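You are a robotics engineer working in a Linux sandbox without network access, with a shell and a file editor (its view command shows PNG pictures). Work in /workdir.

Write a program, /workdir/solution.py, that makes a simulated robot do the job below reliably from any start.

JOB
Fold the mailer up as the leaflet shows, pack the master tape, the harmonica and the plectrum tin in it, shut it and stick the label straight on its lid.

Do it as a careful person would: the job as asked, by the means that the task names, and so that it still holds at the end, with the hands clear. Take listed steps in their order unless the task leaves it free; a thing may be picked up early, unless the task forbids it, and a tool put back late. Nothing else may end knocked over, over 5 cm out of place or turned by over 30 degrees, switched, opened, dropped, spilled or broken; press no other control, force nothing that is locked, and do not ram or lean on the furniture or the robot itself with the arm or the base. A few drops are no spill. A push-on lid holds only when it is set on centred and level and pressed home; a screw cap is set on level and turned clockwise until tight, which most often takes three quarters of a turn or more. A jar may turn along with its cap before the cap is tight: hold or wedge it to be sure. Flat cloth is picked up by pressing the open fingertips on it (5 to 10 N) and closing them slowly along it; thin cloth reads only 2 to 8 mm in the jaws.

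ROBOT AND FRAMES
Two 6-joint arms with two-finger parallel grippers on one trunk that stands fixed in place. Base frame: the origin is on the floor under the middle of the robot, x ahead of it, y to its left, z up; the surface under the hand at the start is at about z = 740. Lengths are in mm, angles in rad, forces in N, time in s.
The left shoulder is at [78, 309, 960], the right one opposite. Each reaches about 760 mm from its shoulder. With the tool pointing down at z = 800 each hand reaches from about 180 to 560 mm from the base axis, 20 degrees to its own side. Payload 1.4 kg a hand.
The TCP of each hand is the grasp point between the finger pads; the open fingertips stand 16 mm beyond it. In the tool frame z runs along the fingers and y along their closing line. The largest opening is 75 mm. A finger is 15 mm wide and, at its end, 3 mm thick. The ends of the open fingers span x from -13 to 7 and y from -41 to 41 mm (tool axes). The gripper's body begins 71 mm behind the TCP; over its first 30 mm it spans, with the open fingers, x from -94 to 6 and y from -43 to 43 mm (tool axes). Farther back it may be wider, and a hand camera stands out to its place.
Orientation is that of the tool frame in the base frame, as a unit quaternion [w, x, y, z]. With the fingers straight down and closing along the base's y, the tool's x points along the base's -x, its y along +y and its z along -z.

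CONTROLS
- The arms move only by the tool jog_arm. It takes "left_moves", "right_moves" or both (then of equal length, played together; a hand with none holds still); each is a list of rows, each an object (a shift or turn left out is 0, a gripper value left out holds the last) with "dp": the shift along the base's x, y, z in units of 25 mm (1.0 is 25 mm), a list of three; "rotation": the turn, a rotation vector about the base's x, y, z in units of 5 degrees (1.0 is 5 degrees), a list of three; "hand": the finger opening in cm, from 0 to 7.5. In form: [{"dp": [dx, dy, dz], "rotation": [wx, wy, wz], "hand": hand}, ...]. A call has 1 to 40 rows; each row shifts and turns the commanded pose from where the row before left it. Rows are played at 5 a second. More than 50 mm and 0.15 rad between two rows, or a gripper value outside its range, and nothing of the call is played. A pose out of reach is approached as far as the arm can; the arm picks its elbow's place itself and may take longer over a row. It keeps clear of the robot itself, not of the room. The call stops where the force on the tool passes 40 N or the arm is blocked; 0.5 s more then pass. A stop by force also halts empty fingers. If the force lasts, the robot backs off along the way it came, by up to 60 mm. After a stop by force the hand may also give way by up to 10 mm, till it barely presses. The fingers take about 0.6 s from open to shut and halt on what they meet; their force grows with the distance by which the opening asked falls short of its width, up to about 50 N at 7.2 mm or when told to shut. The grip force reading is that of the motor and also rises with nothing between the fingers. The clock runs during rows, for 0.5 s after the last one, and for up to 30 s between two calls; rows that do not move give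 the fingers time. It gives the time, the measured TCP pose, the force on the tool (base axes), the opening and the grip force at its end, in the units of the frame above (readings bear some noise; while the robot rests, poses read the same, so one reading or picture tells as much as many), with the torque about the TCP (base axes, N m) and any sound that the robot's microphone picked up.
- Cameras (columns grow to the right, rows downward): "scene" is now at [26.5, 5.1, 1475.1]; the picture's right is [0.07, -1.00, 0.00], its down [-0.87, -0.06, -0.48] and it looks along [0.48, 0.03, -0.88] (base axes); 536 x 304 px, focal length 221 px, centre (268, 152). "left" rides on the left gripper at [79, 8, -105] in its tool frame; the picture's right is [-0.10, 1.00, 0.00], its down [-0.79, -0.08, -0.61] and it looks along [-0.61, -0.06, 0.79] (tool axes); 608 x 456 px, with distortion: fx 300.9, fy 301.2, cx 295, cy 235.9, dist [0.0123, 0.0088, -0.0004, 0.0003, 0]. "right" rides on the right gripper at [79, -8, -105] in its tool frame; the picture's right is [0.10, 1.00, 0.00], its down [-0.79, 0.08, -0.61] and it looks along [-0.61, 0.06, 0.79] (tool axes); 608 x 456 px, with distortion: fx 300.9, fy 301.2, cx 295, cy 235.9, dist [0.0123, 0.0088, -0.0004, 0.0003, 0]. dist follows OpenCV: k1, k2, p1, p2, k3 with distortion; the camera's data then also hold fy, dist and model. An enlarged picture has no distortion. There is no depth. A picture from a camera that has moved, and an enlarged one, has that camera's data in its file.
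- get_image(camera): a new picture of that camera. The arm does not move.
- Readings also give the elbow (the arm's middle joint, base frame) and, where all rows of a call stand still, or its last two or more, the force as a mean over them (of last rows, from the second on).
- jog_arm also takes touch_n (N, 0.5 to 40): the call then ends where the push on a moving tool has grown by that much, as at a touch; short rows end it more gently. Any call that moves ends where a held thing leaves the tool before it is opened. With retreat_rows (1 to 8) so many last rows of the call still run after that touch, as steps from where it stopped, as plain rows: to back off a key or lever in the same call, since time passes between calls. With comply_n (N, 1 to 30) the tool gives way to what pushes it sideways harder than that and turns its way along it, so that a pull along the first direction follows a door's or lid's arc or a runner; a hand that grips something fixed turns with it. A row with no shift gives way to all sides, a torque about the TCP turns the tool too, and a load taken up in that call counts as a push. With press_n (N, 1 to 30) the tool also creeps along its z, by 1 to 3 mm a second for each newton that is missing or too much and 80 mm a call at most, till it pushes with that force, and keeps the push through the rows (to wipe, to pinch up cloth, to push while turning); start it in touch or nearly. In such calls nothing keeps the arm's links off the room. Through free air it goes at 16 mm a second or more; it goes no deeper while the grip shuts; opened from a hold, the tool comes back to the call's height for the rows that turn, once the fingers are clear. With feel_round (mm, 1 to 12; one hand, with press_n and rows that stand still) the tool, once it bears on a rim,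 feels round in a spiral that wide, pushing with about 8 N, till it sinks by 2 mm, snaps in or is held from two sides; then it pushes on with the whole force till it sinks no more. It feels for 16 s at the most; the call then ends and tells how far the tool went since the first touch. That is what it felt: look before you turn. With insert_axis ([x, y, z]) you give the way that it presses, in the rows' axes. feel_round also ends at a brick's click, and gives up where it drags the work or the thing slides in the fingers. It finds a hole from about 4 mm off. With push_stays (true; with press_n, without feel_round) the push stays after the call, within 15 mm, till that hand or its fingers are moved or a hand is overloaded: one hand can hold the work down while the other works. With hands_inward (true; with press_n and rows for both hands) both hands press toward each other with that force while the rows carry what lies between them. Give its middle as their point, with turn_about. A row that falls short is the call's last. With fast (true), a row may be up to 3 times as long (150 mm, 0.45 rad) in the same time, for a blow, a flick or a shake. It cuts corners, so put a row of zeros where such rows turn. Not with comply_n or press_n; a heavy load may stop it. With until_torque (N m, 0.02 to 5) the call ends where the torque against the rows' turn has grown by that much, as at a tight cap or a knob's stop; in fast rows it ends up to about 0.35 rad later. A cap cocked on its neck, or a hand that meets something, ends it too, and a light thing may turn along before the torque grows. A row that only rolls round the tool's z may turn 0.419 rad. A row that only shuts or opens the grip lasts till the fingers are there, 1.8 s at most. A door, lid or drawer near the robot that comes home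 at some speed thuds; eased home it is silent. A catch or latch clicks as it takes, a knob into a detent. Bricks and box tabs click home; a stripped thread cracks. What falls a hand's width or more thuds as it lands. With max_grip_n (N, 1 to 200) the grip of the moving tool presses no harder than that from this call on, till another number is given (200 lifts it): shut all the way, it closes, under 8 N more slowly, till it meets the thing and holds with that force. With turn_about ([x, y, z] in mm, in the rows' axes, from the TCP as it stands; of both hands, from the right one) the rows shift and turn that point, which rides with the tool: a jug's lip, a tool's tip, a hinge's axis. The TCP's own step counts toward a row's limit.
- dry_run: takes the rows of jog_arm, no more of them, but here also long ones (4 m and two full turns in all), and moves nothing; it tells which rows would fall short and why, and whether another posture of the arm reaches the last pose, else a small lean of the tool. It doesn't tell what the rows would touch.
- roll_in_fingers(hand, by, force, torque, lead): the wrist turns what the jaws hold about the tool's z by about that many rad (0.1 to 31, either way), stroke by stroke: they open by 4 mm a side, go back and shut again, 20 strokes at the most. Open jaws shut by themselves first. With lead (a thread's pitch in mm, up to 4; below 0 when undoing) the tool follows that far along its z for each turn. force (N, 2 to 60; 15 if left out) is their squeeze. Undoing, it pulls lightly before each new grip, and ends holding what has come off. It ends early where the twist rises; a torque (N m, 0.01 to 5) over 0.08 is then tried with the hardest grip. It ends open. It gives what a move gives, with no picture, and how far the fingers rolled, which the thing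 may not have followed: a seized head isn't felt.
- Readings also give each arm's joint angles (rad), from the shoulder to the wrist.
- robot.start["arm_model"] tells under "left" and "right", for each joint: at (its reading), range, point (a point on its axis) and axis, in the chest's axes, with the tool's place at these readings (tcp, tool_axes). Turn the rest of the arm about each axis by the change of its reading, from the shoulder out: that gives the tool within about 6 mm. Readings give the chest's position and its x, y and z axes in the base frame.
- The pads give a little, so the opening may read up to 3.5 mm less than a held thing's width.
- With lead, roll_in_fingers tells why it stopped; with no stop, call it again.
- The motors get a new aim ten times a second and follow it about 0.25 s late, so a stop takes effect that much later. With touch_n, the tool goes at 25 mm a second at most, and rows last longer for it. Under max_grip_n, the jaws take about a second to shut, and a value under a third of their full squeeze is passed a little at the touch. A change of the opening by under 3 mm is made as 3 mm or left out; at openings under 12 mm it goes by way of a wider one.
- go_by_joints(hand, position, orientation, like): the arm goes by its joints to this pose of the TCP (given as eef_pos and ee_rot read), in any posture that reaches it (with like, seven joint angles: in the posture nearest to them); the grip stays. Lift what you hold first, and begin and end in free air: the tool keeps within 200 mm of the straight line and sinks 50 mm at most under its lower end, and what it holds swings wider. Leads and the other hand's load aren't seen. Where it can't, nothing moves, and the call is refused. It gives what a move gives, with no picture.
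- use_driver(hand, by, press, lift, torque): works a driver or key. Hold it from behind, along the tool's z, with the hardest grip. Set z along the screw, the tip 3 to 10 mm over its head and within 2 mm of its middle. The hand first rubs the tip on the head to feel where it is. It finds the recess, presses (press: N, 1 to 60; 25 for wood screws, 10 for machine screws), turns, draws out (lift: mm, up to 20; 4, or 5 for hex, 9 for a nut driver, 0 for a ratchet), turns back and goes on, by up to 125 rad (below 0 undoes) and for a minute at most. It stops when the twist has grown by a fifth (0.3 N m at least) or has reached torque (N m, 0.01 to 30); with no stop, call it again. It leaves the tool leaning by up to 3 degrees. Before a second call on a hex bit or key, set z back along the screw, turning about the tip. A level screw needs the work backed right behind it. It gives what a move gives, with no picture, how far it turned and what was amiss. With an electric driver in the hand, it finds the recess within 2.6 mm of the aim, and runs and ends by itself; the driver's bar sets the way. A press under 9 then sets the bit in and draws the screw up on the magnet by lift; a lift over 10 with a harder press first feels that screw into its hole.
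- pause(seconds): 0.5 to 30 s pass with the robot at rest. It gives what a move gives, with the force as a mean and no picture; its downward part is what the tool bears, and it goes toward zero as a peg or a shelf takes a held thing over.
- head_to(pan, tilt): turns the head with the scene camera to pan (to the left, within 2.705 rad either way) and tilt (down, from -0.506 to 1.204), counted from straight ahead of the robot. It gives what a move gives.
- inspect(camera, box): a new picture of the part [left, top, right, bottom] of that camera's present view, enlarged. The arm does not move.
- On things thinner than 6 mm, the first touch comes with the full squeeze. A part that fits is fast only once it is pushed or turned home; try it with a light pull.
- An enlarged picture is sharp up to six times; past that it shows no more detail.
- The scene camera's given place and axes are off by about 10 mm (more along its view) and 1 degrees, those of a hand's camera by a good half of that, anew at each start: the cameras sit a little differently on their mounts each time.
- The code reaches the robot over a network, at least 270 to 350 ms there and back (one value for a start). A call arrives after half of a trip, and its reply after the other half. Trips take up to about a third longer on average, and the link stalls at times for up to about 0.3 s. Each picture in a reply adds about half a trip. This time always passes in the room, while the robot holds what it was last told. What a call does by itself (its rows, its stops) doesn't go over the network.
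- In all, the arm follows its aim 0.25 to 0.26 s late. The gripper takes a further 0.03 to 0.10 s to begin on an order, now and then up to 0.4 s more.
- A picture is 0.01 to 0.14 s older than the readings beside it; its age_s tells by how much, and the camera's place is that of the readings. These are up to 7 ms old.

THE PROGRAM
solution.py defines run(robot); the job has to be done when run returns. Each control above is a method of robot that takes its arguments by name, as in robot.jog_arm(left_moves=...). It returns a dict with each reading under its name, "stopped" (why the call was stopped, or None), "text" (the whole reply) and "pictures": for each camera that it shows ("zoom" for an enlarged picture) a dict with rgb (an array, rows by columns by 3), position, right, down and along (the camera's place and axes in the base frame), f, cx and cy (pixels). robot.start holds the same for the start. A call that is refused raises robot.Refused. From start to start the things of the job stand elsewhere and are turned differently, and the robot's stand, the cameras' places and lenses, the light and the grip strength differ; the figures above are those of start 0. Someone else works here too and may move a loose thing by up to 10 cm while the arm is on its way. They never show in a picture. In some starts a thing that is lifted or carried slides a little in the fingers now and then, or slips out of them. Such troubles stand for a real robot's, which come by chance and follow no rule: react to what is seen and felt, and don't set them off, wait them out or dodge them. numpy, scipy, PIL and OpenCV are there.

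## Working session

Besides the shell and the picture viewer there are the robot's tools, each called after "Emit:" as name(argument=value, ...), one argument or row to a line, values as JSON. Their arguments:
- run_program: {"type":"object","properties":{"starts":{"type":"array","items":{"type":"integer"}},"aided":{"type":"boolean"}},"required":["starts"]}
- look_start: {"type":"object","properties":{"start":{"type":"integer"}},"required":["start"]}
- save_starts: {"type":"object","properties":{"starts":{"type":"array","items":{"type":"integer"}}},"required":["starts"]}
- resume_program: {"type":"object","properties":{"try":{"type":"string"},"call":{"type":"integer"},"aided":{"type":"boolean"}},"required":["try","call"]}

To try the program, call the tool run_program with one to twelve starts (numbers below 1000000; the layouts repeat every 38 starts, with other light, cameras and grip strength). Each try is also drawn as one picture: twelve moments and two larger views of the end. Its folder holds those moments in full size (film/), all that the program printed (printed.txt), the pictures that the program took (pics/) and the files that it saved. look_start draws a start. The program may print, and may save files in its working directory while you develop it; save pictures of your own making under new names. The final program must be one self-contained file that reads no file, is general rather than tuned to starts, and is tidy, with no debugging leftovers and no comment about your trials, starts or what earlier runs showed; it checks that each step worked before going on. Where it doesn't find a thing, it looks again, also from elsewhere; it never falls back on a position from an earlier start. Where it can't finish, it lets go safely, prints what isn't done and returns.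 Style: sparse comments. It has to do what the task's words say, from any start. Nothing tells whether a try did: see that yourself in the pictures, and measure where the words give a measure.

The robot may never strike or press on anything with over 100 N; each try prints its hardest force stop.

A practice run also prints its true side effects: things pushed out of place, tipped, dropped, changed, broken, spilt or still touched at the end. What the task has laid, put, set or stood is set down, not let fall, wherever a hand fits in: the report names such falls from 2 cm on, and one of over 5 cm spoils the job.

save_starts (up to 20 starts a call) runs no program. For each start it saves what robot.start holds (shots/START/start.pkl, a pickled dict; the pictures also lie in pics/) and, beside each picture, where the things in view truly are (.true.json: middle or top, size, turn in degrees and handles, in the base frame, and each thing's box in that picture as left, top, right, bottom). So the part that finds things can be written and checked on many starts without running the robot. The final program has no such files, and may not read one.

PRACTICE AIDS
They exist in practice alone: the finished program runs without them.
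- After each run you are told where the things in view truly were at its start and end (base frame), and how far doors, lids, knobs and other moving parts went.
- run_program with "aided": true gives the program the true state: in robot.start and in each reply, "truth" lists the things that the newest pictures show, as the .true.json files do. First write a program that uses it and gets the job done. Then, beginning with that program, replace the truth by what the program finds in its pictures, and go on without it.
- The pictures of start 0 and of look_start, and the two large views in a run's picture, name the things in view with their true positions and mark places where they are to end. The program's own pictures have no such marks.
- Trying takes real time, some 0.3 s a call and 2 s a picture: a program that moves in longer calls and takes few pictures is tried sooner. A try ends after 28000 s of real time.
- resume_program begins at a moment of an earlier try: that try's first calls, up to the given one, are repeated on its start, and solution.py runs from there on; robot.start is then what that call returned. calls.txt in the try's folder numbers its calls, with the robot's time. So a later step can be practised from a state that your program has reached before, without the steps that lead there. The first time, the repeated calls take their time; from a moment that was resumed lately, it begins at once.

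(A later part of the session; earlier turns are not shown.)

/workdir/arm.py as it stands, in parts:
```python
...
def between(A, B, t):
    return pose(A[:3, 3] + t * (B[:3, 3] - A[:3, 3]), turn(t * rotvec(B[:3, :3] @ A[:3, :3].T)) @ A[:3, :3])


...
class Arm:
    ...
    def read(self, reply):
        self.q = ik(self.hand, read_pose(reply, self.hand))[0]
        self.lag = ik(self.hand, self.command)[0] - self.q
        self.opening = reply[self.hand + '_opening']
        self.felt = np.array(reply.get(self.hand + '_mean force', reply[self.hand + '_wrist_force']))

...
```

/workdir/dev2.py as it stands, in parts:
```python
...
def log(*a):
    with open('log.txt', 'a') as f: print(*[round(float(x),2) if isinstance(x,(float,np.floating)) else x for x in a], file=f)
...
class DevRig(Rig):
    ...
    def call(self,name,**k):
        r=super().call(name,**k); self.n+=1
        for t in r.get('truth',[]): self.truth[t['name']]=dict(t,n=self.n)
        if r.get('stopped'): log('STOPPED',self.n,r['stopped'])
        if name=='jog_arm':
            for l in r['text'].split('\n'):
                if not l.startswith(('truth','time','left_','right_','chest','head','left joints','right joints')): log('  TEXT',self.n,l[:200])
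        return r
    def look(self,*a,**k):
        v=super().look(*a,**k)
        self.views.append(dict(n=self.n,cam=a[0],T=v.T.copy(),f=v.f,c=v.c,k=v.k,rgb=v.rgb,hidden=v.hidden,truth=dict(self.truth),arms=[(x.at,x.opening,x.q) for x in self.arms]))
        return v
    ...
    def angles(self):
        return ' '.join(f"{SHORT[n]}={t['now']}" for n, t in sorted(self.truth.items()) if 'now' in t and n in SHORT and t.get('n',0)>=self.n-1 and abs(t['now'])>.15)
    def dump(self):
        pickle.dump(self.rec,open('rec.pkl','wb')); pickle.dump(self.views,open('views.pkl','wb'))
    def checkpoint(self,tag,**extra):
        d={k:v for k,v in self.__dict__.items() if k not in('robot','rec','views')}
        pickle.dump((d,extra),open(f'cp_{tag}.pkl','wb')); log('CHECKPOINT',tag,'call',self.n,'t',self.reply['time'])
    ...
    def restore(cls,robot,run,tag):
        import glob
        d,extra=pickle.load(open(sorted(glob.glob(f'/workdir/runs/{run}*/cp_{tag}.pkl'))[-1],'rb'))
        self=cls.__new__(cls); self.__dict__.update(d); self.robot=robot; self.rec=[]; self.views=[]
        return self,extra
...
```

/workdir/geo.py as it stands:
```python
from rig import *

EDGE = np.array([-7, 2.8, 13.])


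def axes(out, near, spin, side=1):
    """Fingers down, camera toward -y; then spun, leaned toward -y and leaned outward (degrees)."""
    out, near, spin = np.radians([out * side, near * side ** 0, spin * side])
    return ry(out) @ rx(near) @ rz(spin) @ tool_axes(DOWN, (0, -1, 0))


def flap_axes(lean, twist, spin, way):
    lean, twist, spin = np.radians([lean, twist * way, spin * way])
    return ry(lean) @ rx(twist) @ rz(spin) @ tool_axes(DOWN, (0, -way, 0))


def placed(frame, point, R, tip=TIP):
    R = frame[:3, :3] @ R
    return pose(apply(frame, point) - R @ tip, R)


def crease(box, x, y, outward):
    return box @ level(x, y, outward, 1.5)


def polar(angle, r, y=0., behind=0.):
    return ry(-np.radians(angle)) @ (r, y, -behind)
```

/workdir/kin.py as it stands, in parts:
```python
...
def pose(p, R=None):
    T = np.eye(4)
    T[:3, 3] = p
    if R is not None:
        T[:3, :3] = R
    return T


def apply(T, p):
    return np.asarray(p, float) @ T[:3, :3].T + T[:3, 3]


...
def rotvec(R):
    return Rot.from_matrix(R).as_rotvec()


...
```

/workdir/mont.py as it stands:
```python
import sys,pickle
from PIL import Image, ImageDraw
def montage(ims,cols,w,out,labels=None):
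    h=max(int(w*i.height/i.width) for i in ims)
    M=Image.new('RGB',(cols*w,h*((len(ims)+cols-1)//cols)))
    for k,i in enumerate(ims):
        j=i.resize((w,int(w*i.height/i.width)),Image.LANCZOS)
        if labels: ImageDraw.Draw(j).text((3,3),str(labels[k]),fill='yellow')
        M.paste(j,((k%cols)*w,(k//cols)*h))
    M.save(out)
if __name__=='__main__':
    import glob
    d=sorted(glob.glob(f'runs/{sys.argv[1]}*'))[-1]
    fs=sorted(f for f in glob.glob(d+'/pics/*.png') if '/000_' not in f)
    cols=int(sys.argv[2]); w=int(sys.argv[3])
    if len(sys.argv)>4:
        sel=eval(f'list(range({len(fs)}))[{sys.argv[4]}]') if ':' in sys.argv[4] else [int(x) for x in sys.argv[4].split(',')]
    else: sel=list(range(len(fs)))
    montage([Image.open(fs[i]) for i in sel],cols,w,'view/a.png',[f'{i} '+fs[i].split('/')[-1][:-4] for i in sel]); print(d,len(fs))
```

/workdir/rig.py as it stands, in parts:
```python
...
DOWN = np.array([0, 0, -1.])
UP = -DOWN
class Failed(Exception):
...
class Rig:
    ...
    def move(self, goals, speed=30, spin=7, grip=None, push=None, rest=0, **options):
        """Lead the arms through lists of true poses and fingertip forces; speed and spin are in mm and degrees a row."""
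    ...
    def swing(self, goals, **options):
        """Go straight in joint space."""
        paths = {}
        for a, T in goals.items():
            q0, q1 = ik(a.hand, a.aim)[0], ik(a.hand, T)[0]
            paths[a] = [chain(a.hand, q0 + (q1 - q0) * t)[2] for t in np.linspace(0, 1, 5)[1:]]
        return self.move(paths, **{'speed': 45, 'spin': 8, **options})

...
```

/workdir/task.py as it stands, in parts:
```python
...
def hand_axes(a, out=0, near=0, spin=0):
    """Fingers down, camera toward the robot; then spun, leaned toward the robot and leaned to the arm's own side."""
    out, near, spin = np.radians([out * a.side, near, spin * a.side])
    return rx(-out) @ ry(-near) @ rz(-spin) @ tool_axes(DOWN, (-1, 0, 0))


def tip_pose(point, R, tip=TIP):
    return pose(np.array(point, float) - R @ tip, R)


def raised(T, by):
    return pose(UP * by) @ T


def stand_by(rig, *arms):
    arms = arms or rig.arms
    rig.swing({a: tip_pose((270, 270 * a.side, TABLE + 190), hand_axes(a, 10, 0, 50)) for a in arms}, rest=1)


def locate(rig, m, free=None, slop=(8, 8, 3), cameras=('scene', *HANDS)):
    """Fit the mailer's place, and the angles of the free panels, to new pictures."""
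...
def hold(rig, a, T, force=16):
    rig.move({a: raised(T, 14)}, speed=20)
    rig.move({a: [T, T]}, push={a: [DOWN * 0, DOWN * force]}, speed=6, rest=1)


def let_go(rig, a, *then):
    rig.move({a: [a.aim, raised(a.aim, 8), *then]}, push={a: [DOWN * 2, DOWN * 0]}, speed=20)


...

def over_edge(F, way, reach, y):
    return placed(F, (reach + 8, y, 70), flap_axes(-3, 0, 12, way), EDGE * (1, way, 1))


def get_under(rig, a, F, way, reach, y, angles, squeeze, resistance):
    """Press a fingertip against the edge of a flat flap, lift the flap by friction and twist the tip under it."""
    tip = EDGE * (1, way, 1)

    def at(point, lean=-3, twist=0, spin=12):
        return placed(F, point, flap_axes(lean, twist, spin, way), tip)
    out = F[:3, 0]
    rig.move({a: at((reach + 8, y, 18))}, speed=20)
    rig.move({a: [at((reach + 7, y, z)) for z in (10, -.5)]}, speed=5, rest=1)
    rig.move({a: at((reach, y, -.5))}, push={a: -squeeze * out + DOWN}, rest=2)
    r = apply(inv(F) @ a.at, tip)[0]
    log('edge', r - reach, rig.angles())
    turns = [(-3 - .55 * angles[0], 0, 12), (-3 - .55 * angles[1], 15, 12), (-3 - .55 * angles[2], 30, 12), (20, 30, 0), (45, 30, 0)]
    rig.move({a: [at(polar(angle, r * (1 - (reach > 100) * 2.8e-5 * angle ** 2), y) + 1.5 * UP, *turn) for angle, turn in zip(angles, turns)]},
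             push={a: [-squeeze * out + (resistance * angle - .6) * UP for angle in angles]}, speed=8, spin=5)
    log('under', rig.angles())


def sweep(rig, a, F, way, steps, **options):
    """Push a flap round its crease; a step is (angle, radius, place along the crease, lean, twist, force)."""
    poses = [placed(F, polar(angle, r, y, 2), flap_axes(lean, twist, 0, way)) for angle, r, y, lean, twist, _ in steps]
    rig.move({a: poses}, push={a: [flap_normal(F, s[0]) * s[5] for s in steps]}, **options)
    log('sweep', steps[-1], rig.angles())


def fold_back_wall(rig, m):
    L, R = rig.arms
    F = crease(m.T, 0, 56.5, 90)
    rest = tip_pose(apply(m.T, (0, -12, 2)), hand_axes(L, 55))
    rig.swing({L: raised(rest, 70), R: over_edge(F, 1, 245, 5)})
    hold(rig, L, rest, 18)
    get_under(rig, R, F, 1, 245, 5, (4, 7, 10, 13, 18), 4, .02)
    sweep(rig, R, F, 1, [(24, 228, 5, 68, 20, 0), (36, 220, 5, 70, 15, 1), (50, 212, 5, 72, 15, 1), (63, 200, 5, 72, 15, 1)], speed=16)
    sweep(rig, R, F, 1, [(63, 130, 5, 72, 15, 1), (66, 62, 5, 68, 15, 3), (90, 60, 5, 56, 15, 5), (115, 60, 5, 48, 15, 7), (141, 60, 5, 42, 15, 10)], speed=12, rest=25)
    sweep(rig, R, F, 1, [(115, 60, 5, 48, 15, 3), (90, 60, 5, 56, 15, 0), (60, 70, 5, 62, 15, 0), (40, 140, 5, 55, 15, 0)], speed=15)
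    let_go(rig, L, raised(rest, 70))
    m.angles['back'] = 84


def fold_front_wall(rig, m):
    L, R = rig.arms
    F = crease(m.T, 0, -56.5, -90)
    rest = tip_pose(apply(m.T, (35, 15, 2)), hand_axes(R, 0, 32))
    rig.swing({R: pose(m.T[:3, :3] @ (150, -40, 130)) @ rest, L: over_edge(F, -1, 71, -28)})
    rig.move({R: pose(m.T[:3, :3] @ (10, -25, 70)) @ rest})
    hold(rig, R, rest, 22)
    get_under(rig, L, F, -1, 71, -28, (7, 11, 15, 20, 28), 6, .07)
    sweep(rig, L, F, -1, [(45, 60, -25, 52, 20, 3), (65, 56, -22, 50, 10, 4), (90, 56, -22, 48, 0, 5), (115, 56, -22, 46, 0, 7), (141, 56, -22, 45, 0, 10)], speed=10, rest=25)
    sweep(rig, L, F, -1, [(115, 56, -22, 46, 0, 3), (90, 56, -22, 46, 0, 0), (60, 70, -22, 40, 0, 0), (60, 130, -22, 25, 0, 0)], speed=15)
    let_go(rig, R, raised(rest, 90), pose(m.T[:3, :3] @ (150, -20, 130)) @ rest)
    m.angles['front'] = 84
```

Emit:
resume_program(
  try="022_start21",
  call=82,
  aided=true,
)

```text
start 21: the program ran to its end; ended at 232 s after 48 calls; force stops 0; side effects: post box is still touched; post box flap is still touched; picture: runs/027_start21/film.png
truly, at the start (base frame, mm): mailer middle [402.0, -11.0, 741.0], turned -102.0 degrees; master tape middle [550.0, -368.0, 752.0], turned 83.0 degrees; mailer inside top [406.0, -12.0, 743.0], turned -102.0 degrees; harmonica middle [455.0, -352.0, 753.0], turned 76.0 degrees; plectrum tin middle [369.0, -336.0, 752.0], turned 86.0 degrees; label middle [439.0, 334.0, 815.0], turned -97.0 degrees; label feeder middle [476.0, 329.0, 777.0], turned -97.0 degrees; mailer left inner wall middle [443.0, 181.0, 741.0], turned to 0.0 degrees (shut 90.0, open 0.0); purple post tray middle [463.0, -353.0, 746.0], turned 80.0 degrees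; mailer left wall top middle [435.0, 144.0, 741.0], turned to 0.0 degrees (shut 90.0, open 0.0); mailer left front ear middle [335.0, 111.0, 741.0], turned to -0.0 degrees (shut 90.0, open 0.0); mailer left outer wall middle [427.0, 106.0, 741.0], turned to -0.0 degrees (shut 90.0, open 0.0); mailer right inner wall middle [362.0, -203.0, 741.0], turned to 0.0 degrees (shut 90.0, open 0.0); mailer front wall middle [313.0, 8.0, 741.0], turned to 0.0 degrees (shut 90.0, open 0.0); mailer left back ear middle [513.0, 74.0, 741.0], turned to 0.0 degrees (shut 90.0, open 0.0)
truly, at the end (base frame, mm): mailer middle [402.0, 54.0, 741.0], turned 179.0 degrees; master tape middle [551.0, -372.0, 752.0], turned 85.0 degrees; mailer inside top [402.0, 50.0, 743.0], turned 179.0 degrees; harmonica middle [456.0, -358.0, 753.0], turned 78.0 degrees; plectrum tin middle [370.0, -345.0, 752.0], turned 88.0 degrees; label middle [439.0, 334.0, 815.0], turned -97.0 degrees; mailer tuck flap middle [397.0, -214.0, 768.0], turned to 1.7 degrees (shut 90.0, open 0.0); mailer front wall middle [404.0, 145.0, 742.0], turned to 0.0 degrees (shut 90.0, open 0.0); mailer back wall middle [400.0, -39.0, 744.0], turned to 3.8 degrees (shut 90.0, open 0.0); mailer right outer wall middle [283.0, 56.0, 742.0], turned to 0.0 degrees (shut 90.0, open 0.0); mailer right front ear middle [299.0, 146.0, 742.0], turned to 0.1 degrees (shut 90.0, open 0.0); mailer left outer wall middle [521.0, 51.0, 741.0], turned to 0.0 degrees (shut 90.0, open 0.0); mailer left front ear middle [509.0, 142.0, 742.0], turned to 0.0 degrees (shut 90.0, open 0.0); mailer lid middle [399.0, -128.0, 754.0], turned to 4.7 degrees (shut 90.0, open 0.0); purple post tray middle [464.0, -359.0, 746.0], turned 82.0 degrees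; mailer right lid wing middle [300.0, -126.0, 754.0], turned to 0.3 degrees (shut 90.0, open 0.0)
truly, parts that move: mailer left inner wall turns from 90 (shut) to 0 (open) degrees: 0 at the start, 0 to 0 on the way, 0 at the end; mailer left wall top turns from 90 (shut) to 0 (open) degrees: 0 at the start, 0 to 0 on the way, 0 at the end; mailer left front ear turns from 90 (shut) to 0 (open) degrees: -0 at the start, -0 to -0 on the way, 0 at the end; mailer left outer wall turns from 90 (shut) to 0 (open) degrees: -0 at the start, -0 to -0 on the way, 0 at the end; mailer right inner wall turns from 90 (shut) to 0 (open) degrees: 0 at the start, 0 to 0 on the way, 0 at the end; mailer front wall turns from 90 (shut) to 0 (open) degrees: 0 at the start, 0 to 0.1 on the way, 0 at the end; mailer left back ear turns from 90 (shut) to 0 (open) degrees: 0 at the start, 0 to 0 on the way, 0 at the end; mailer right front ear turns from 90 (shut) to 0 (open) degrees: 0.1 at the start, 0.1 to 0.1 on the way, 0.1 at the end
```

```bash
cd /workdir && cat $(ls -d runs/* | tail -1)/log.txt; python3 mont.py 027 4 400 0:12
```

```text
push 88 [241.2   1.5  -1.2] [ 3.7 -0.3 -1.2] tuck=0.3
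z17 [-5, 0, 12] 90 [240.4   1.6  14.3] [ 3.1 -0.4 -1.5] back=1.8 lid=2.4 tuck=0.8
z24 [-6, 8, 12] 92 [239.7   2.6  21.9] [ 3.4  2.4 -0.8] back=2.7 lid=3.3 tuck=1.2
z30 [-7, 15, 12] 94 [238.6   2.5  30.1] [ 2.4  1.5 -1.5] back=3.4 lid=4.4 tuck=1.8
z36 [-8, 22, 12] 96 [237.7   2.2  35.1] [ 2.7  2.1 -0.1] back=4.1 lid=5.1 tuck=2.1
z43 [-8, 30, 12] 98 [236.6   2.2  41.4] [ 3.5  2.2 -1. ] back=0.2 wingL=0.3 lid=-0.4 wingR=0.3 tuck=0.9
z47 [0, 30, 8] 100 [216.6   8.2  49.3] [-1.5  2.   0. ] back=0.2 wingL=0.3 lid=-0.4 wingR=0.3 tuck=0.9
z50 [10, 30, 4] 102 [217.7   3.5  52.9] [-0.8  1.7 -0.7] back=0.2 lid=-0.4 wingR=0.3 tuck=0.9
z55 [20, 30, 0] 104 [217.1  -0.5  56.3] [-0.5  0.1  0.5] back=0.2 lid=-0.4 wingR=0.3 tuck=0.9
z62 [30, 30, 0] 106 [216.1  -3.8  61.6] [ 0.1 -0.3  1.9] back=0.2 lid=-0.4 wingR=0.3 tuck=0.9
z69 [38, 30, 0] 108 [215.6  -5.1  67.5] [-0.7 -1.2  1.2] back=0.2 lid=-0.4 wingR=0.3 tuck=0.9
z76 [45, 30, 0] 110 [212.4  -4.2  75. ] [-0.4  1.   0.3] back=0.2 lid=-0.4 wingR=0.3 tuck=0.9
push 114 [241.6   2.7  -0.9] [ 3.2 -1.3 -1.1] back=0.2 lid=-0.2 wingR=0.3 tuck=0.9
z12 [-3, 0, 12] 115 [241.    2.6   9.5] [ 3.5 -0.4 -1.3] back=1.2 lid=1.8 wingR=0.3 tuck=0.9
z15 [-3, 15, 12] 116 [240.6   3.7  14.5] [ 2.3  2.2 -0.9] back=1.8 lid=2.4 wingR=0.3 tuck=0.9
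z18 [-3, 30, 12] 117 [240.1   3.8  17.1] [ 3.3  1.8 -1.7] back=2.1 lid=2.6 wingR=0.3 tuck=0.9
z20 [-3, 40, 12] 118 [239.8   3.9  19.3] [ 2.8  1.7 -0.8] back=2.2 lid=2.9 wingR=0.3 tuck=1.0
z22 [10, 40, 6] 119 [224.9   1.6  23.3] [-1.4  0.2  0.8] wingR=0.3 tuck=0.9
push 123 [241.    3.3  -0.7] [ 4.9 -1.3 -0.8] wingR=0.3 tuck=0.9
z12 [-3, 0, 12] 124 [240.3   3.2  10.3] [ 6.1 -0.7 -2. ] back=1.0 lid=2.3 wingR=0.3 tuck=1.2
z15 [-3, 15, 12] 125 [239.5   4.3  14.8] [ 6.3  2.2 -0.4] back=1.4 lid=2.9 wingR=0.3 tuck=1.5
z18 [-3, 30, 12] 126 [239.2   4.4  16.9] [ 5.7  1.7 -0.9] back=1.6 lid=3.1 wingR=0.3 tuck=1.7
z20 [10, 30, 12] 127 [240.1   4.3  18.9] [ 4.4  1.5 -1.3] back=1.9 lid=3.2 wingR=0.3 tuck=1.7
z22 [20, 30, 12] 128 [240.3   4.4  18.4] [4.1 0.6 1.1] back=1.6 lid=3.3 wingR=0.3 tuck=1.7
z25 [35, 30, 12] 129 [241.3   4.2  21.6] [ 3.8 -2.4  1.9] back=2.0 lid=3.7 wingR=0.3 tuck=1.7
z35 [45, 30, 12] 130 [239.6   3.2  31.1] [ 4.8 -2.5  2.7] back=3.8 lid=4.7 wingR=0.3 tuck=1.7
runs/027_start21 14
```

View /workdir/view/a.png

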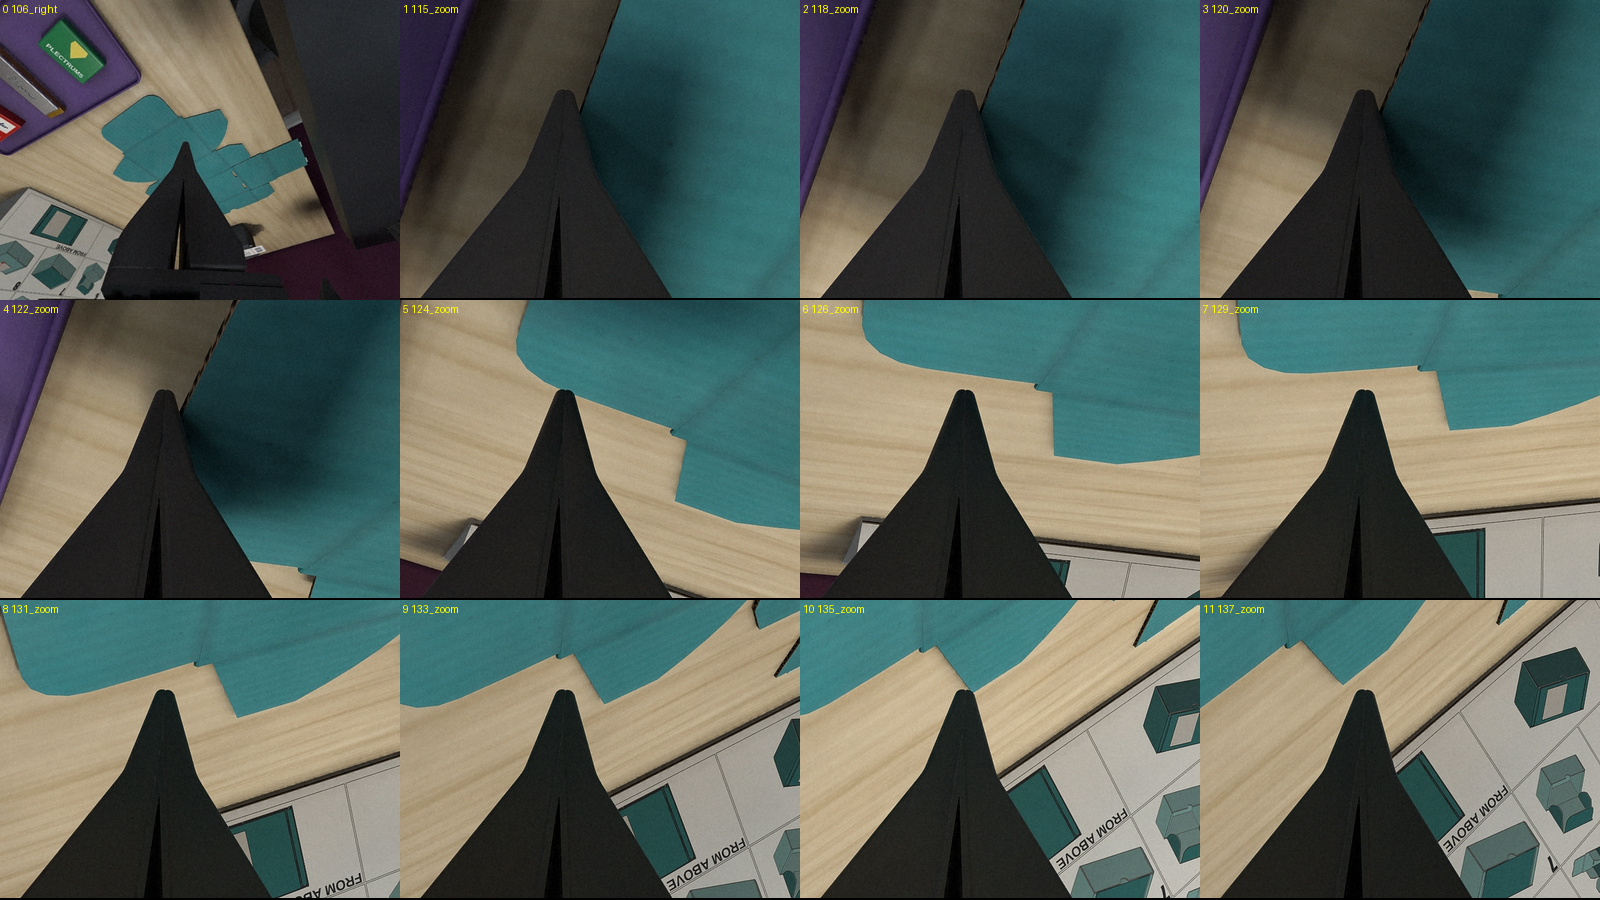

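```bash
cd /workdir && cat > solution.py <<'E'
import sys
sys.path.insert(0,'/workdir')
from dev2 import *
import task
from task import *
task.log=log
def run(robot):
    g,e=DevRig.restore(robot,'022','flat'); L,R=g.arms; m=e['m']
    try:
      for a,b,F,reach,y,way,name,res in ((R,L,crease(m.T,0,56.5,90),245,5,1,'back',.006),(L,R,crease(m.T,0,-56.5,-90),71,-28,-1,'front',.09)):
        rest = tip_pose(apply(m.T, (0 if a is R else -22, -12 if a is R else 20, 2)), hand_axes(b, 50))
        stand_by(g); g.look('scene',(230,120,330,200)); g.look(a.hand)
        g.swing({b: raised(rest, 70), a: over_edge(F, way, reach, y)})
        hold(g, b, rest, 20)
        tip = EDGE * (1, way, 1)
        def at(point, lean=-3, twist=0, spin=12):
            return placed(F, point, flap_axes(lean, twist, spin, way), tip)
        out = F[:3, 0]
        def attempt(l0,s0,N,tw,s1,side,rate=6,t0=0):
            g.move({a: [at((reach+22,y,30),20,10,6),at((reach + 10, y, 16),l0,t0,s0)]}, push={a:0*UP},speed=20)
            if name in g.angles() and abs(g.truth['mailer '+name+' wall']['now'])>.6: log('not flat',g.angles())
            g.move({a: [at((reach + 7, y, z),l0,t0,s0) for z in (8, -.5)]}, speed=5)
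            f=-N*out+side*F[:3,1]
            g.move({a: at((reach, y, -.5),l0,t0,s0)}, push={a: f + DOWN}, rest=1)
            r = apply(inv(F) @ a.at, tip)[0]
            if a is R: g.look(a.hand,(150,150,450,350))
            steps=[(7,l0,t0,s0),(10,l0,(tw+t0)/2,s0),(13,l0,tw,s0),(16,l0+12,tw,s1),(22,45,tw,s1)]
            g.move({a:[at((np.sqrt(r*r-z*z),y,z),*k) for z,*k in steps]+[at((r-10,y,24),56,20,0)]},push={a:[f+(res*z-.3)*UP for z,*k in steps]+[(res*24+.5)*UP]},speed=6,spin=rate)
            t=g.truth['mailer '+name+' wall']
            return f"{t['now']:.1f}"+('' if t['n']==g.n else '?')
        for k in ((-3,12,6,30,12),(-3,12,6,30,-5),(8,6,6,30,6),(8,6,6,30,-6),(8,6,4,30,-6),(3,8,7,24,-4),(14,6,6,30,-6)):
            log(name,k,[attempt(*k,side) for side in(-2,2)])
        g.move({a: [at((reach+25,y,30),20,10,6),at((reach + 20, y, 90))]}, push={a:0*UP},speed=20)
        let_go(g,b,raised(rest,70))
    finally: g.dump()
E
```

```text
(no output)
```

Emit:
resume_program(
  try="022_start21",
  call=82,
  aided=true,
)

```text
start 21: the program ran to its end; ended at 521 s after 142 calls; force stops 2, the hardest at 40 N; side effects: none; picture: runs/028_start21/film.png
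truly, at the start (base frame, mm): mailer middle [402.0, -11.0, 741.0], turned -102.0 degrees; master tape middle [550.0, -368.0, 752.0], turned 83.0 degrees; mailer inside top [406.0, -12.0, 743.0], turned -102.0 degrees; harmonica middle [455.0, -352.0, 753.0], turned 76.0 degrees; plectrum tin middle [369.0, -336.0, 752.0], turned 86.0 degrees; label middle [439.0, 334.0, 815.0], turned -97.0 degrees; label feeder middle [476.0, 329.0, 777.0], turned -97.0 degrees; mailer left inner wall middle [443.0, 181.0, 741.0], turned to 0.0 degrees (shut 90.0, open 0.0); purple post tray middle [463.0, -353.0, 746.0], turned 80.0 degrees; mailer left wall top middle [435.0, 144.0, 741.0], turned to 0.0 degrees (shut 90.0, open 0.0); mailer left front ear middle [335.0, 111.0, 741.0], turned to -0.0 degrees (shut 90.0, open 0.0); mailer left outer wall middle [427.0, 106.0, 741.0], turned to -0.0 degrees (shut 90.0, open 0.0); mailer right inner wall middle [362.0, -203.0, 741.0], turned to 0.0 degrees (shut 90.0, open 0.0); mailer front wall middle [313.0, 8.0, 741.0], turned to 0.0 degrees (shut 90.0, open 0.0); mailer left back ear middle [513.0, 74.0, 741.0], turned to 0.0 degrees (shut 90.0, open 0.0)
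truly, at the end (base frame, mm): mailer middle [415.0, 23.0, 741.0], turned -177.0 degrees; mailer inside top [415.0, 19.0, 743.0], turned -177.0 degrees; harmonica middle [456.0, -360.0, 753.0], turned 78.0 degrees; plectrum tin middle [370.0, -348.0, 752.0], turned 88.0 degrees; label middle [438.0, 339.0, 815.0], turned -99.0 degrees; mailer front wall middle [410.0, 115.0, 741.0], turned to 0.0 degrees (shut 90.0, open 0.0); label feeder middle [476.0, 333.0, 777.0], turned -99.0 degrees; mailer left front ear middle [515.0, 120.0, 742.0], turned to 0.4 degrees (shut 90.0, open 0.0); mailer left outer wall middle [534.0, 30.0, 742.0], turned to 0.0 degrees (shut 90.0, open 0.0); mailer right front ear middle [305.0, 107.0, 742.0], turned to 0.5 degrees (shut 90.0, open 0.0); mailer left wall top middle [573.0, 32.0, 742.0], turned to 0.0 degrees (shut 90.0, open 0.0); mailer left inner wall middle [611.0, 34.0, 742.0], turned to -0.0 degrees (shut 90.0, open 0.0); mailer left back ear middle [525.0, -61.0, 742.0], turned to 0.4 degrees (shut 90.0, open 0.0); mailer back wall middle [420.0, -69.0, 741.0], turned to -0.0 degrees (shut 90.0, open 0.0); mailer right outer wall middle [296.0, 16.0, 742.0], turned to 0.0 degrees (shut 90.0, open 0.0); mailer right wall top middle [257.0, 14.0, 742.0], turned to 0.0 degrees (shut 90.0, open 0.0)
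truly, parts that move: mailer left inner wall turns from 90 (shut) to 0 (open) degrees: 0 at the start, 0 to 0 on the way, -0 at the end; mailer left wall top turns from 90 (shut) to 0 (open) degrees: 0 at the start, -0.1 to 0 on the way, 0 at the end; mailer left front ear turns from 90 (shut) to 0 (open) degrees: -0 at the start, -0 to 0.4 on the way, 0.4 at the end; mailer left outer wall turns from 90 (shut) to 0 (open) degrees: -0 at the start, -0 to 0.5 on the way, 0 at the end; mailer right inner wall turns from 90 (shut) to 0 (open) degrees: 0 at the start, 0 to 0 on the way, -0 at the end; mailer front wall turns from 90 (shut) to 0 (open) degrees: 0 at the start, 0 to 1.2 on the way, 0 at the end; mailer left back ear turns from 90 (shut) to 0 (open) degrees: 0 at the start, 0 to 0.4 on the way, 0.4 at the end; mailer right front ear turns from 90 (shut) to 0 (open) degrees: 0.1 at the start, 0.1 to 0.6 on the way, 0.5 at the end
```

```bash
cd /workdir && cat $(ls -d runs/* | tail -1)/log.txt | cut -c1-150 | head -50
```

```text
back (-3, 12, 6, 30, 12) ['0.1', '0.1']
back (-3, 12, 6, 30, -5) ['2.3', '0.0']
back (8, 6, 6, 30, 6) ['1.9', '2.0']
back (8, 6, 6, 30, -6) ['0.0', '0.0']
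back (8, 6, 4, 30, -6) ['0.0', '0.0']
back (3, 8, 7, 24, -4) ['-0.0', '2.3']
back (14, 6, 6, 30, -6) ['0.0', '-0.0']
front (-3, 12, 6, 30, 12) ['-0.0', '-0.0']
front (-3, 12, 6, 30, -5) ['-0.0', '-0.0']
STOPPED 186 stopped in row 19 (left hand): the force on the tool passed its limit at 40 N (the readings are from after the stop); the commanded pose i
  TEXT 186 stops so far: 1, the hardest at 40 N
  TEXT 186 stopped in row 19 (left hand): the force on the tool passed its limit at 40 N (the readings are from after the stop); the commanded pose is
  TEXT 187 stops so far: 1, the hardest at 40 N
not flat front=1.2 bearL=0.4 fearL=0.4 outerL=0.3 bearR=0.6 fearR=0.5 outerR=0.3
  TEXT 188 stops so far: 1, the hardest at 40 N
  TEXT 189 stops so far: 1, the hardest at 40 N
  TEXT 190 stops so far: 1, the hardest at 40 N
front (8, 6, 6, 30, 6) ['1.2', '0.0']
  TEXT 191 stops so far: 1, the hardest at 40 N
  TEXT 192 stops so far: 1, the hardest at 40 N
  TEXT 193 stops so far: 1, the hardest at 40 N
  TEXT 194 stops so far: 1, the hardest at 40 N
  TEXT 195 stops so far: 1, the hardest at 40 N
  TEXT 196 stops so far: 1, the hardest at 40 N
  TEXT 197 stops so far: 1, the hardest at 40 N
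  TEXT 198 stops so far: 1, the hardest at 40 N
front (8, 6, 6, 30, -6) ['0.0', '0.0']
  TEXT 199 stops so far: 1, the hardest at 40 N
  TEXT 200 stops so far: 1, the hardest at 40 N
  TEXT 201 stops so far: 1, the hardest at 40 N
STOPPED 202 stopped in row 20 (left hand): the force on the tool passed its limit at 40 N (the readings are from after the stop); the commanded pose i
  TEXT 202 stops so far: 2, the hardest at 40 N
  TEXT 202 stopped in row 20 (left hand): the force on the tool passed its limit at 40 N (the readings are from after the stop); the commanded pose is
  TEXT 203 stops so far: 2, the hardest at 40 N
  TEXT 204 stops so far: 2, the hardest at 40 N
  TEXT 205 stops so far: 2, the hardest at 40 N
  TEXT 206 stops so far: 2, the hardest at 40 N
front (8, 6, 4, 30, -6) ['0.0', '-0.0']
  TEXT 207 stops so far: 2, the hardest at 40 N
  TEXT 208 stops so far: 2, the hardest at 40 N
  TEXT 209 stops so far: 2, the hardest at 40 N
  TEXT 210 stops so far: 2, the hardest at 40 N
  TEXT 211 stops so far: 2, the hardest at 40 N
  TEXT 212 stops so far: 2, the hardest at 40 N
  TEXT 213 stops so far: 2, the hardest at 40 N
  TEXT 214 stops so far: 2, the hardest at 40 N
front (3, 8, 7, 24, -4) ['0.0', '-0.0']
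  TEXT 215 stops so far: 2, the hardest at 40 N
  TEXT 216 stops so far: 2, the hardest at 40 N
  TEXT 217 stops so far: 2, the hardest at 40 N
```

```bash
cd /workdir && sed -i "s/if not l.startswith(('truth',/if not l.startswith(('stops so far','stopped in','truth',/" dev2.py && cat > solution.py <<'E'
import sys
sys.path.insert(0,'/workdir')
from dev2 import *
import task
from task import *
task.log=log
def run(robot):
    g,e=DevRig.restore(robot,'022','flat'); L,R=g.arms; m=e['m']
    try:
      for a,b,F,reach,y,way,name,res in ((R,L,crease(m.T,0,56.5,90),245,5,1,'back',.006),(L,R,crease(m.T,0,-56.5,-90),71,-28,-1,'front',.09)):
        rest = tip_pose(apply(m.T, (0 if a is R else -22, -12 if a is R else 20, 2)), hand_axes(b, 50))
        stand_by(g); g.look('scene',(230,120,330,200)); g.look(a.hand)
        g.swing({b: raised(rest, 70), a: over_edge(F, way, reach, y)})
        hold(g, b, rest, 20)
        tip = EDGE * (1, way, 1)
        def at(point, lean=-3, twist=0, spin=12):
            return placed(F, point, flap_axes(lean, twist, spin, way), tip)
        out = F[:3, 0]
        def attempt(l0,s0,t0,N,tw,s1):
            g.move({a: [at((reach+25,y,40),10,10,6),at((reach + 10, y, 16),l0,t0,s0)]}, push={a:0*UP},speed=20)
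            g.move({a: [at((reach + 7, y, z),l0,t0,s0) for z in (8, -.5)]}, speed=5)
            f=-N*out
            g.move({a: at((reach, y, -.5),l0,t0,s0)}, push={a: f + DOWN}, rest=1)
            r = apply(inv(F) @ a.at, tip)[0]; s=''
            if a is R: g.look(a.hand,(150,150,450,350))
            for steps in ([(7,l0,t0,s0),(11,l0,(tw+t0)/2,s0),(15,l0,tw,s1)],[(18,l0+10,tw,s1),(20,28,tw,s1)],[(30,42,tw,s1)]):
                g.move({a:[at((np.sqrt(r*r-z*z),y,z),*k) for z,*k in steps]},push={a:[f+(res*z-.3)*UP for z,*k in steps]},speed=6,spin=6)
                t=g.truth['mailer '+name+' wall']; s+=f" {t['now']:.1f}"+('' if t['n']==g.n else '?')+f"(z{apply(inv(F) @ a.at, tip)[2]:.0f} Fy{(F[:3,:3].T@a.felt)[1]:.1f})"
                if t['now']<.5: break
            return s
        for k in ((-3,12,0,6,30,12),(-3,12,0,6,30,0),(8,6,0,6,30,6),(8,6,0,6,30,0),(3,12,0,7,30,6),(8,12,-12,6,25,6),(8,6,0,8,20,3)):
            log(name,k,attempt(*k),'|',attempt(*k))
        g.move({a: [at((reach+25,y,40),10,10,6),at((reach + 20, y, 90))]}, push={a:0*UP},speed=20)
        let_go(g,b,raised(rest,70))
    finally: g.dump()
E
```

```text
(no output)
```

Emit:
resume_program(
  try="022_start21",
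  call=82,
  aided=true,
)

```text
start 21: the program ran to its end; ended at 528 s after 188 calls; force stops 0; side effects: none; picture: runs/029_start21/film.png
truly, at the start (base frame, mm): mailer middle [402.0, -11.0, 741.0], turned -102.0 degrees; master tape middle [550.0, -368.0, 752.0], turned 83.0 degrees; mailer inside top [406.0, -12.0, 743.0], turned -102.0 degrees; harmonica middle [455.0, -352.0, 753.0], turned 76.0 degrees; plectrum tin middle [369.0, -336.0, 752.0], turned 86.0 degrees; label middle [439.0, 334.0, 815.0], turned -97.0 degrees; label feeder middle [476.0, 329.0, 777.0], turned -97.0 degrees; mailer left inner wall middle [443.0, 181.0, 741.0], turned to 0.0 degrees (shut 90.0, open 0.0); purple post tray middle [463.0, -353.0, 746.0], turned 80.0 degrees; mailer left wall top middle [435.0, 144.0, 741.0], turned to 0.0 degrees (shut 90.0, open 0.0); mailer left front ear middle [335.0, 111.0, 741.0], turned to -0.0 degrees (shut 90.0, open 0.0); mailer left outer wall middle [427.0, 106.0, 741.0], turned to -0.0 degrees (shut 90.0, open 0.0); mailer right inner wall middle [362.0, -203.0, 741.0], turned to 0.0 degrees (shut 90.0, open 0.0); mailer front wall middle [313.0, 8.0, 741.0], turned to 0.0 degrees (shut 90.0, open 0.0); mailer left back ear middle [513.0, 74.0, 741.0], turned to 0.0 degrees (shut 90.0, open 0.0)
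truly, at the end (base frame, mm): mailer middle [403.0, 55.0, 741.0], turned 179.0 degrees; master tape middle [551.0, -372.0, 752.0], turned 85.0 degrees; mailer inside top [403.0, 51.0, 743.0], turned 179.0 degrees; harmonica middle [456.0, -358.0, 753.0], turned 78.0 degrees; plectrum tin middle [370.0, -345.0, 752.0], turned 88.0 degrees; label middle [439.0, 334.0, 815.0], turned -97.0 degrees; mailer back wall middle [402.0, -38.0, 742.0], turned to 0.1 degrees (shut 90.0, open 0.0); mailer front wall middle [404.0, 142.0, 758.0], turned to 28.4 degrees (shut 90.0, open 0.0); mailer left back ear middle [507.0, -37.0, 742.0], turned to 0.1 degrees (shut 90.0, open 0.0); mailer left outer wall middle [522.0, 53.0, 742.0], turned to 0.0 degrees (shut 90.0, open 0.0); mailer left front ear middle [509.0, 140.0, 758.0], turned to 0.0 degrees (shut 90.0, open 0.0); label feeder middle [476.0, 329.0, 777.0], turned -97.0 degrees; mailer left wall top middle [561.0, 52.0, 742.0], turned to -0.0 degrees (shut 90.0, open 0.0); mailer right back ear middle [297.0, -35.0, 742.0], turned to 0.1 degrees (shut 90.0, open 0.0); mailer right front ear middle [299.0, 142.0, 758.0], turned to 0.0 degrees (shut 90.0, open 0.0); mailer lid middle [400.0, -128.0, 742.0], turned to -0.1 degrees (shut 90.0, open 0.0)
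truly, parts that move: mailer left inner wall turns from 90 (shut) to 0 (open) degrees: 0 at the start, 0 to 0 on the way, 0 at the end; mailer left wall top turns from 90 (shut) to 0 (open) degrees: 0 at the start, 0 to 0 on the way, -0 at the end; mailer left front ear turns from 90 (shut) to 0 (open) degrees: -0 at the start, -0 to -0 on the way, 0 at the end; mailer left outer wall turns from 90 (shut) to 0 (open) degrees: -0 at the start, -0 to -0 on the way, 0 at the end; mailer right inner wall turns from 90 (shut) to 0 (open) degrees: 0 at the start, 0 to 0 on the way, -0 at the end; mailer front wall turns from 90 (shut) to 0 (open) degrees: 0 at the start, 0 to 59.3 on the way, 28.4 at the end; mailer left back ear turns from 90 (shut) to 0 (open) degrees: 0 at the start, 0 to 0.1 on the way, 0.1 at the end; mailer right front ear turns from 90 (shut) to 0 (open) degrees: 0.1 at the start, 0 to 0.1 on the way, 0 at the end
```

```bash
cd /workdir && cat $(ls -d runs/* | tail -1)/log.txt | cut -c1-190 | head -30
```

```text
back (-3, 12, 0, 6, 30, 12)  0.0(z15 Fy2.1) |  1.3(z14 Fy2.3) 1.7(z18 Fy1.2) 3.0(z27 Fy-1.7)
back (-3, 12, 0, 6, 30, 0)  1.1(z16 Fy1.7) 1.1(z16 Fy0.7) 2.6(z26 Fy-1.9) |  1.2(z15 Fy1.8) 1.6(z18 Fy0.6) 2.6(z25 Fy-2.2)
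back (8, 6, 0, 6, 30, 6)  1.6(z16 Fy2.0) 1.6(z16 Fy0.9) 2.5(z23 Fy-3.2) |  1.4(z14 Fy1.4) 1.4(z16 Fy0.1) 2.6(z24 Fy-3.6)
back (8, 6, 0, 6, 30, 0)  1.4(z15 Fy1.0) 1.6(z16 Fy-0.3) 2.5(z24 Fy-2.5) |  1.3(z15 Fy1.8) 1.5(z16 Fy-0.3) 2.5(z24 Fy-3.8)
back (3, 12, 0, 7, 30, 6)  1.3(z16 Fy1.9) 1.3(z18 Fy0.1) 2.5(z26 Fy-1.8) |  1.3(z16 Fy1.6) 1.5(z19 Fy0.8) 2.4(z25 Fy-2.0)
back (8, 12, -12, 6, 25, 6)  1.8(z16 Fy2.2) 2.0(z18 Fy0.2) 3.2(z27 Fy-2.4) |  2.1(z18 Fy2.1) 2.2(z19 Fy-0.5) 3.2(z27 Fy-3.0)
back (8, 6, 0, 8, 20, 3)  1.6(z17 Fy2.1) 1.5(z18 Fy-1.6) 2.6(z27 Fy-2.1) |  1.4(z16 Fy1.3) 1.1(z16 Fy-0.6) 2.3(z26 Fy-2.3)
front (-3, 12, 0, 6, 30, 12)  -0.0(z21 Fy-2.4) |  0.2(z25 Fy-1.7)
front (-3, 12, 0, 6, 30, 0)  -0.0(z22 Fy-1.6) |  -0.0(z23 Fy-1.8)
front (8, 6, 0, 6, 30, 6)  1.2(z23 Fy-1.5) 1.2(z30 Fy0.1) 1.2(z42 Fy0.2) |  9.3(z14 Fy-2.4) 11.9(z18 Fy0.5) 16.5(z24 Fy0.5)
front (8, 6, 0, 6, 30, 0)  12.6(z16 Fy-2.4) 15.5(z19 Fy0.3) 23.7(z29 Fy-0.1) |  19.9(z19 Fy-3.1) 23.4(z23 Fy-1.3) 33.9(z35 Fy-1.6)
front (3, 12, 0, 7, 30, 6)  33.2(z22 Fy-2.8) 38.1(z30 Fy-2.3) 40.4(z40 Fy-2.5) |  41.8(z25 Fy-2.5) 40.6(z31 Fy-1.5) 41.5(z40 Fy-1.3)
front (8, 12, -12, 6, 25, 6)  43.8(z27 Fy-4.0) 37.2(z32 Fy-2.2) 39.5(z40 Fy-1.0) |  44.9(z28 Fy-3.7) 37.7(z32 Fy-1.9) 39.5(z40 Fy-2.4)
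front (8, 6, 0, 8, 20, 3)  50.7(z29 Fy-2.5) 48.3(z32 Fy-2.2) 48.7(z41 Fy-1.2) |  59.3(z31 Fy-2.7) 50.5(z33 Fy-1.6) 50.7(z42 Fy-0.8)
```

```bash
cd /workdir
python3 - <<'E'
s=open('task.py').read()
old=s[s.index("def over_edge("):s.index("def sweep(")]
new='''def over_edge(F, way, reach, y):
    return placed(F, (reach + 10, y, 70), flap_axes(9, -10, 7, way), EDGE * (1, way, 1))


def get_under(rig, a, F, way, reach, y, squeeze):
    """Press a fingertip against the edge of a flat flap, lift the flap by friction and twist the tip under it."""
    tip, push = EDGE * (1, way, 1), -squeeze * F[:3, 0]

    def at(x, z, lean=9, twist=-10, spin=7):
        return placed(F, (x, y, z), flap_axes(lean, twist, spin, way), tip)

    def radius():
        return np.hypot(*apply(inv(F) @ a.at, tip)[::2])
    for lean in (9, 12, 6, 9, 14):
        rig.move({a: at(reach + 10, 16, lean)}, speed=20)
        rig.move({a: [at(reach + 8, z, lean) for z in (8, -.5)]}, speed=5)
        rig.move({a: at(reach, -.5, lean)}, push={a: push + DOWN}, rest=1)
        r = radius()
        steps = [(7, lean, -10, 7), (11, lean, 8, 7), (15, lean, 25, 2), (18, 19, 25, 2), (20, 28, 25, 2)]
        if abs(r - reach) < 10:
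            rig.move({a: [at(np.sqrt(r * r - z * z), z, *turns) for z, *turns in steps]}, push={a: push}, speed=6, spin=6)
            log('under', r - reach, radius() - r, rig.angles())
            if radius() > r - 9:
                return rig.move({a: at(np.sqrt(r * r - 32 * 32), 32, 42, 25, 2)}, push={a: push * .7}, speed=6, spin=6)
        rig.move({a: [raised(a.aim, 6), at(reach + 15, 35)]}, push={a: 0 * UP}, speed=15)
    raise Failed('a flap could not be lifted')


'''
s=s.replace(old,new)
s=s.replace("get_under(rig, R, F, 1, 245, 5, (4, 7, 10, 13, 18), 4, .02)","get_under(rig, R, F, 1, 245, 5, 6.5)")
s=s.replace("[(24, 228, 5, 68, 20, 0),","[(14, 234, 5, 58, 22, 0), (24, 228, 5, 68, 20, 0),")
s=s.replace("get_under(rig, L, F, -1, 71, -28, (7, 11, 15, 20, 28), 6, .07)","get_under(rig, L, F, -1, 71, -30, 7.5)")
s=s.replace("hand_axes(R, 0, 32)","hand_axes(R, 0, 24)")
open('task.py','w').write(s)
E
cat > solution.py <<'E'
import sys
sys.path.insert(0,'/workdir')
from dev2 import *
import task
from task import *
task.log=log
def row(A,B): return {'dp':((B[:3,3]-A[:3,3])/25).tolist(),'rotation':(np.degrees(rotvec(B[:3,:3]@A[:3,:3].T))/5).tolist()}
def run(robot):
    g,e=DevRig.restore(robot,'022','flat'); L,R=g.arms; m=e['m']
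    try:
        g.look('scene',(230,120,330,200))
        fold_back_wall(g,m)
        stand_by(g); locate(g,m,{'back':20,'lid':8})
        g.checkpoint('back',m=m)
        fold_front_wall(g,m)
        stand_by(g); locate(g,m,{'back':5,'lid':5,'front':20})
        log(g.angles())
        g.checkpoint('front',m=m)
        rng=np.random.default_rng(0); out=[]
        while len(out)<60:
            k=(rng.uniform(-10,45),rng.uniform(-5,40),rng.uniform(-20,90)); x,z=rng.uniform(220,420),rng.uniform(745,900)
            B0,B1=tip_pose((x,-250,z),hand_axes(R,*k)),tip_pose((x,250,z),hand_axes(R,*k))
            if min(ik('right',B0)[1],ik('right',between(B0,B1,.6))[1])<.1: continue
            r=robot.dry_run(left_moves=[row(L.command,pose((150,600,1050),L.command[:3,:3])),{}],right_moves=[row(R.command,B0),row(B0,B1)])
            out.append((B0,B1,r['text']))
        pickle.dump(out,open('probe.pkl','wb'))
    finally: g.dump()
E
```

```text
(no output)
```

Emit:
resume_program(
  try="022_start21",
  call=82,
  aided=true,
)

```text
start 21: the program ran to its end; ended at 280 s after 99 calls; force stops 0; side effects: none; picture: runs/030_start21/film.png
truly, at the start (base frame, mm): mailer middle [402.0, -11.0, 741.0], turned -102.0 degrees; master tape middle [550.0, -368.0, 752.0], turned 83.0 degrees; mailer inside top [406.0, -12.0, 743.0], turned -102.0 degrees; harmonica middle [455.0, -352.0, 753.0], turned 76.0 degrees; plectrum tin middle [369.0, -336.0, 752.0], turned 86.0 degrees; label middle [439.0, 334.0, 815.0], turned -97.0 degrees; label feeder middle [476.0, 329.0, 777.0], turned -97.0 degrees; mailer left inner wall middle [443.0, 181.0, 741.0], turned to 0.0 degrees (shut 90.0, open 0.0); purple post tray middle [463.0, -353.0,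 746.0], turned 80.0 degrees; mailer left wall top middle [435.0, 144.0, 741.0], turned to 0.0 degrees (shut 90.0, open 0.0); mailer left front ear middle [335.0, 111.0, 741.0], turned to -0.0 degrees (shut 90.0, open 0.0); mailer left outer wall middle [427.0, 106.0, 741.0], turned to -0.0 degrees (shut 90.0, open 0.0); mailer right inner wall middle [362.0, -203.0, 741.0], turned to 0.0 degrees (shut 90.0, open 0.0); mailer front wall middle [313.0, 8.0, 741.0], turned to 0.0 degrees (shut 90.0, open 0.0); mailer left back ear middle [513.0, 74.0, 741.0], turned to 0.0 degrees (shut 90.0, open 0.0)
truly, at the end (base frame, mm): mailer middle [404.0, 47.0, 741.0], turned 176.0 degrees; master tape middle [551.0, -372.0, 752.0], turned 85.0 degrees; mailer inside top [404.0, 43.0, 743.0], turned 176.0 degrees; harmonica middle [456.0, -358.0, 753.0], turned 78.0 degrees; plectrum tin middle [370.0, -345.0, 752.0], turned 88.0 degrees; label middle [439.0, 334.0, 815.0], turned -97.0 degrees; mailer right front ear middle [303.0, 117.0, 775.0], turned to -0.7 degrees (shut 90.0, open 0.0); mailer tuck flap middle [396.0, -60.0, 948.0], turned to -1.2 degrees (shut 90.0, open 0.0); mailer right lid wing middle [300.0, -32.0, 864.0], turned to 0.0 degrees (shut 90.0, open 0.0); mailer front wall middle [408.0, 109.0, 776.0], turned to 80.6 degrees (shut 90.0, open 0.0); label feeder middle [476.0, 329.0, 777.0], turned -97.0 degrees; mailer lid middle [398.0, -39.0, 864.0], turned to 0.2 degrees (shut 90.0, open 0.0); mailer right wall top middle [246.0, 58.0, 742.0], turned to -0.0 degrees (shut 90.0, open 0.0); mailer right inner wall middle [208.0, 61.0, 742.0], turned to -0.0 degrees (shut 90.0, open 0.0); purple post tray middle [464.0, -359.0, 746.0], turned 82.0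 degrees; mailer right outer wall middle [285.0, 56.0, 742.0], turned to 0.0 degrees (shut 90.0, open 0.0)
truly, parts that move: mailer left inner wall turns from 90 (shut) to 0 (open) degrees: 0 at the start, 0 to 0 on the way, 0 at the end; mailer left wall top turns from 90 (shut) to 0 (open) degrees: 0 at the start, 0 to 0 on the way, 0 at the end; mailer left front ear turns from 90 (shut) to 0 (open) degrees: -0 at the start, -8.6 to 0.1 on the way, -0.7 at the end; mailer left outer wall turns from 90 (shut) to 0 (open) degrees: -0 at the start, -0 to 0.1 on the way, 0 at the end; mailer right inner wall turns from 90 (shut) to 0 (open) degrees: 0 at the start, 0 to 0 on the way, -0 at the end; mailer front wall turns from 90 (shut) to 0 (open) degrees: 0 at the start, 0 to 139.3 on the way, 80.6 at the end; mailer left back ear turns from 90 (shut) to 0 (open) degrees: 0 at the start, -10.5 to 0 on the way, -0.8 at the end; mailer right front ear turns from 90 (shut) to 0 (open) degrees: 0.1 at the start, -8.6 to 0.1 on the way, -0.7 at the end
```

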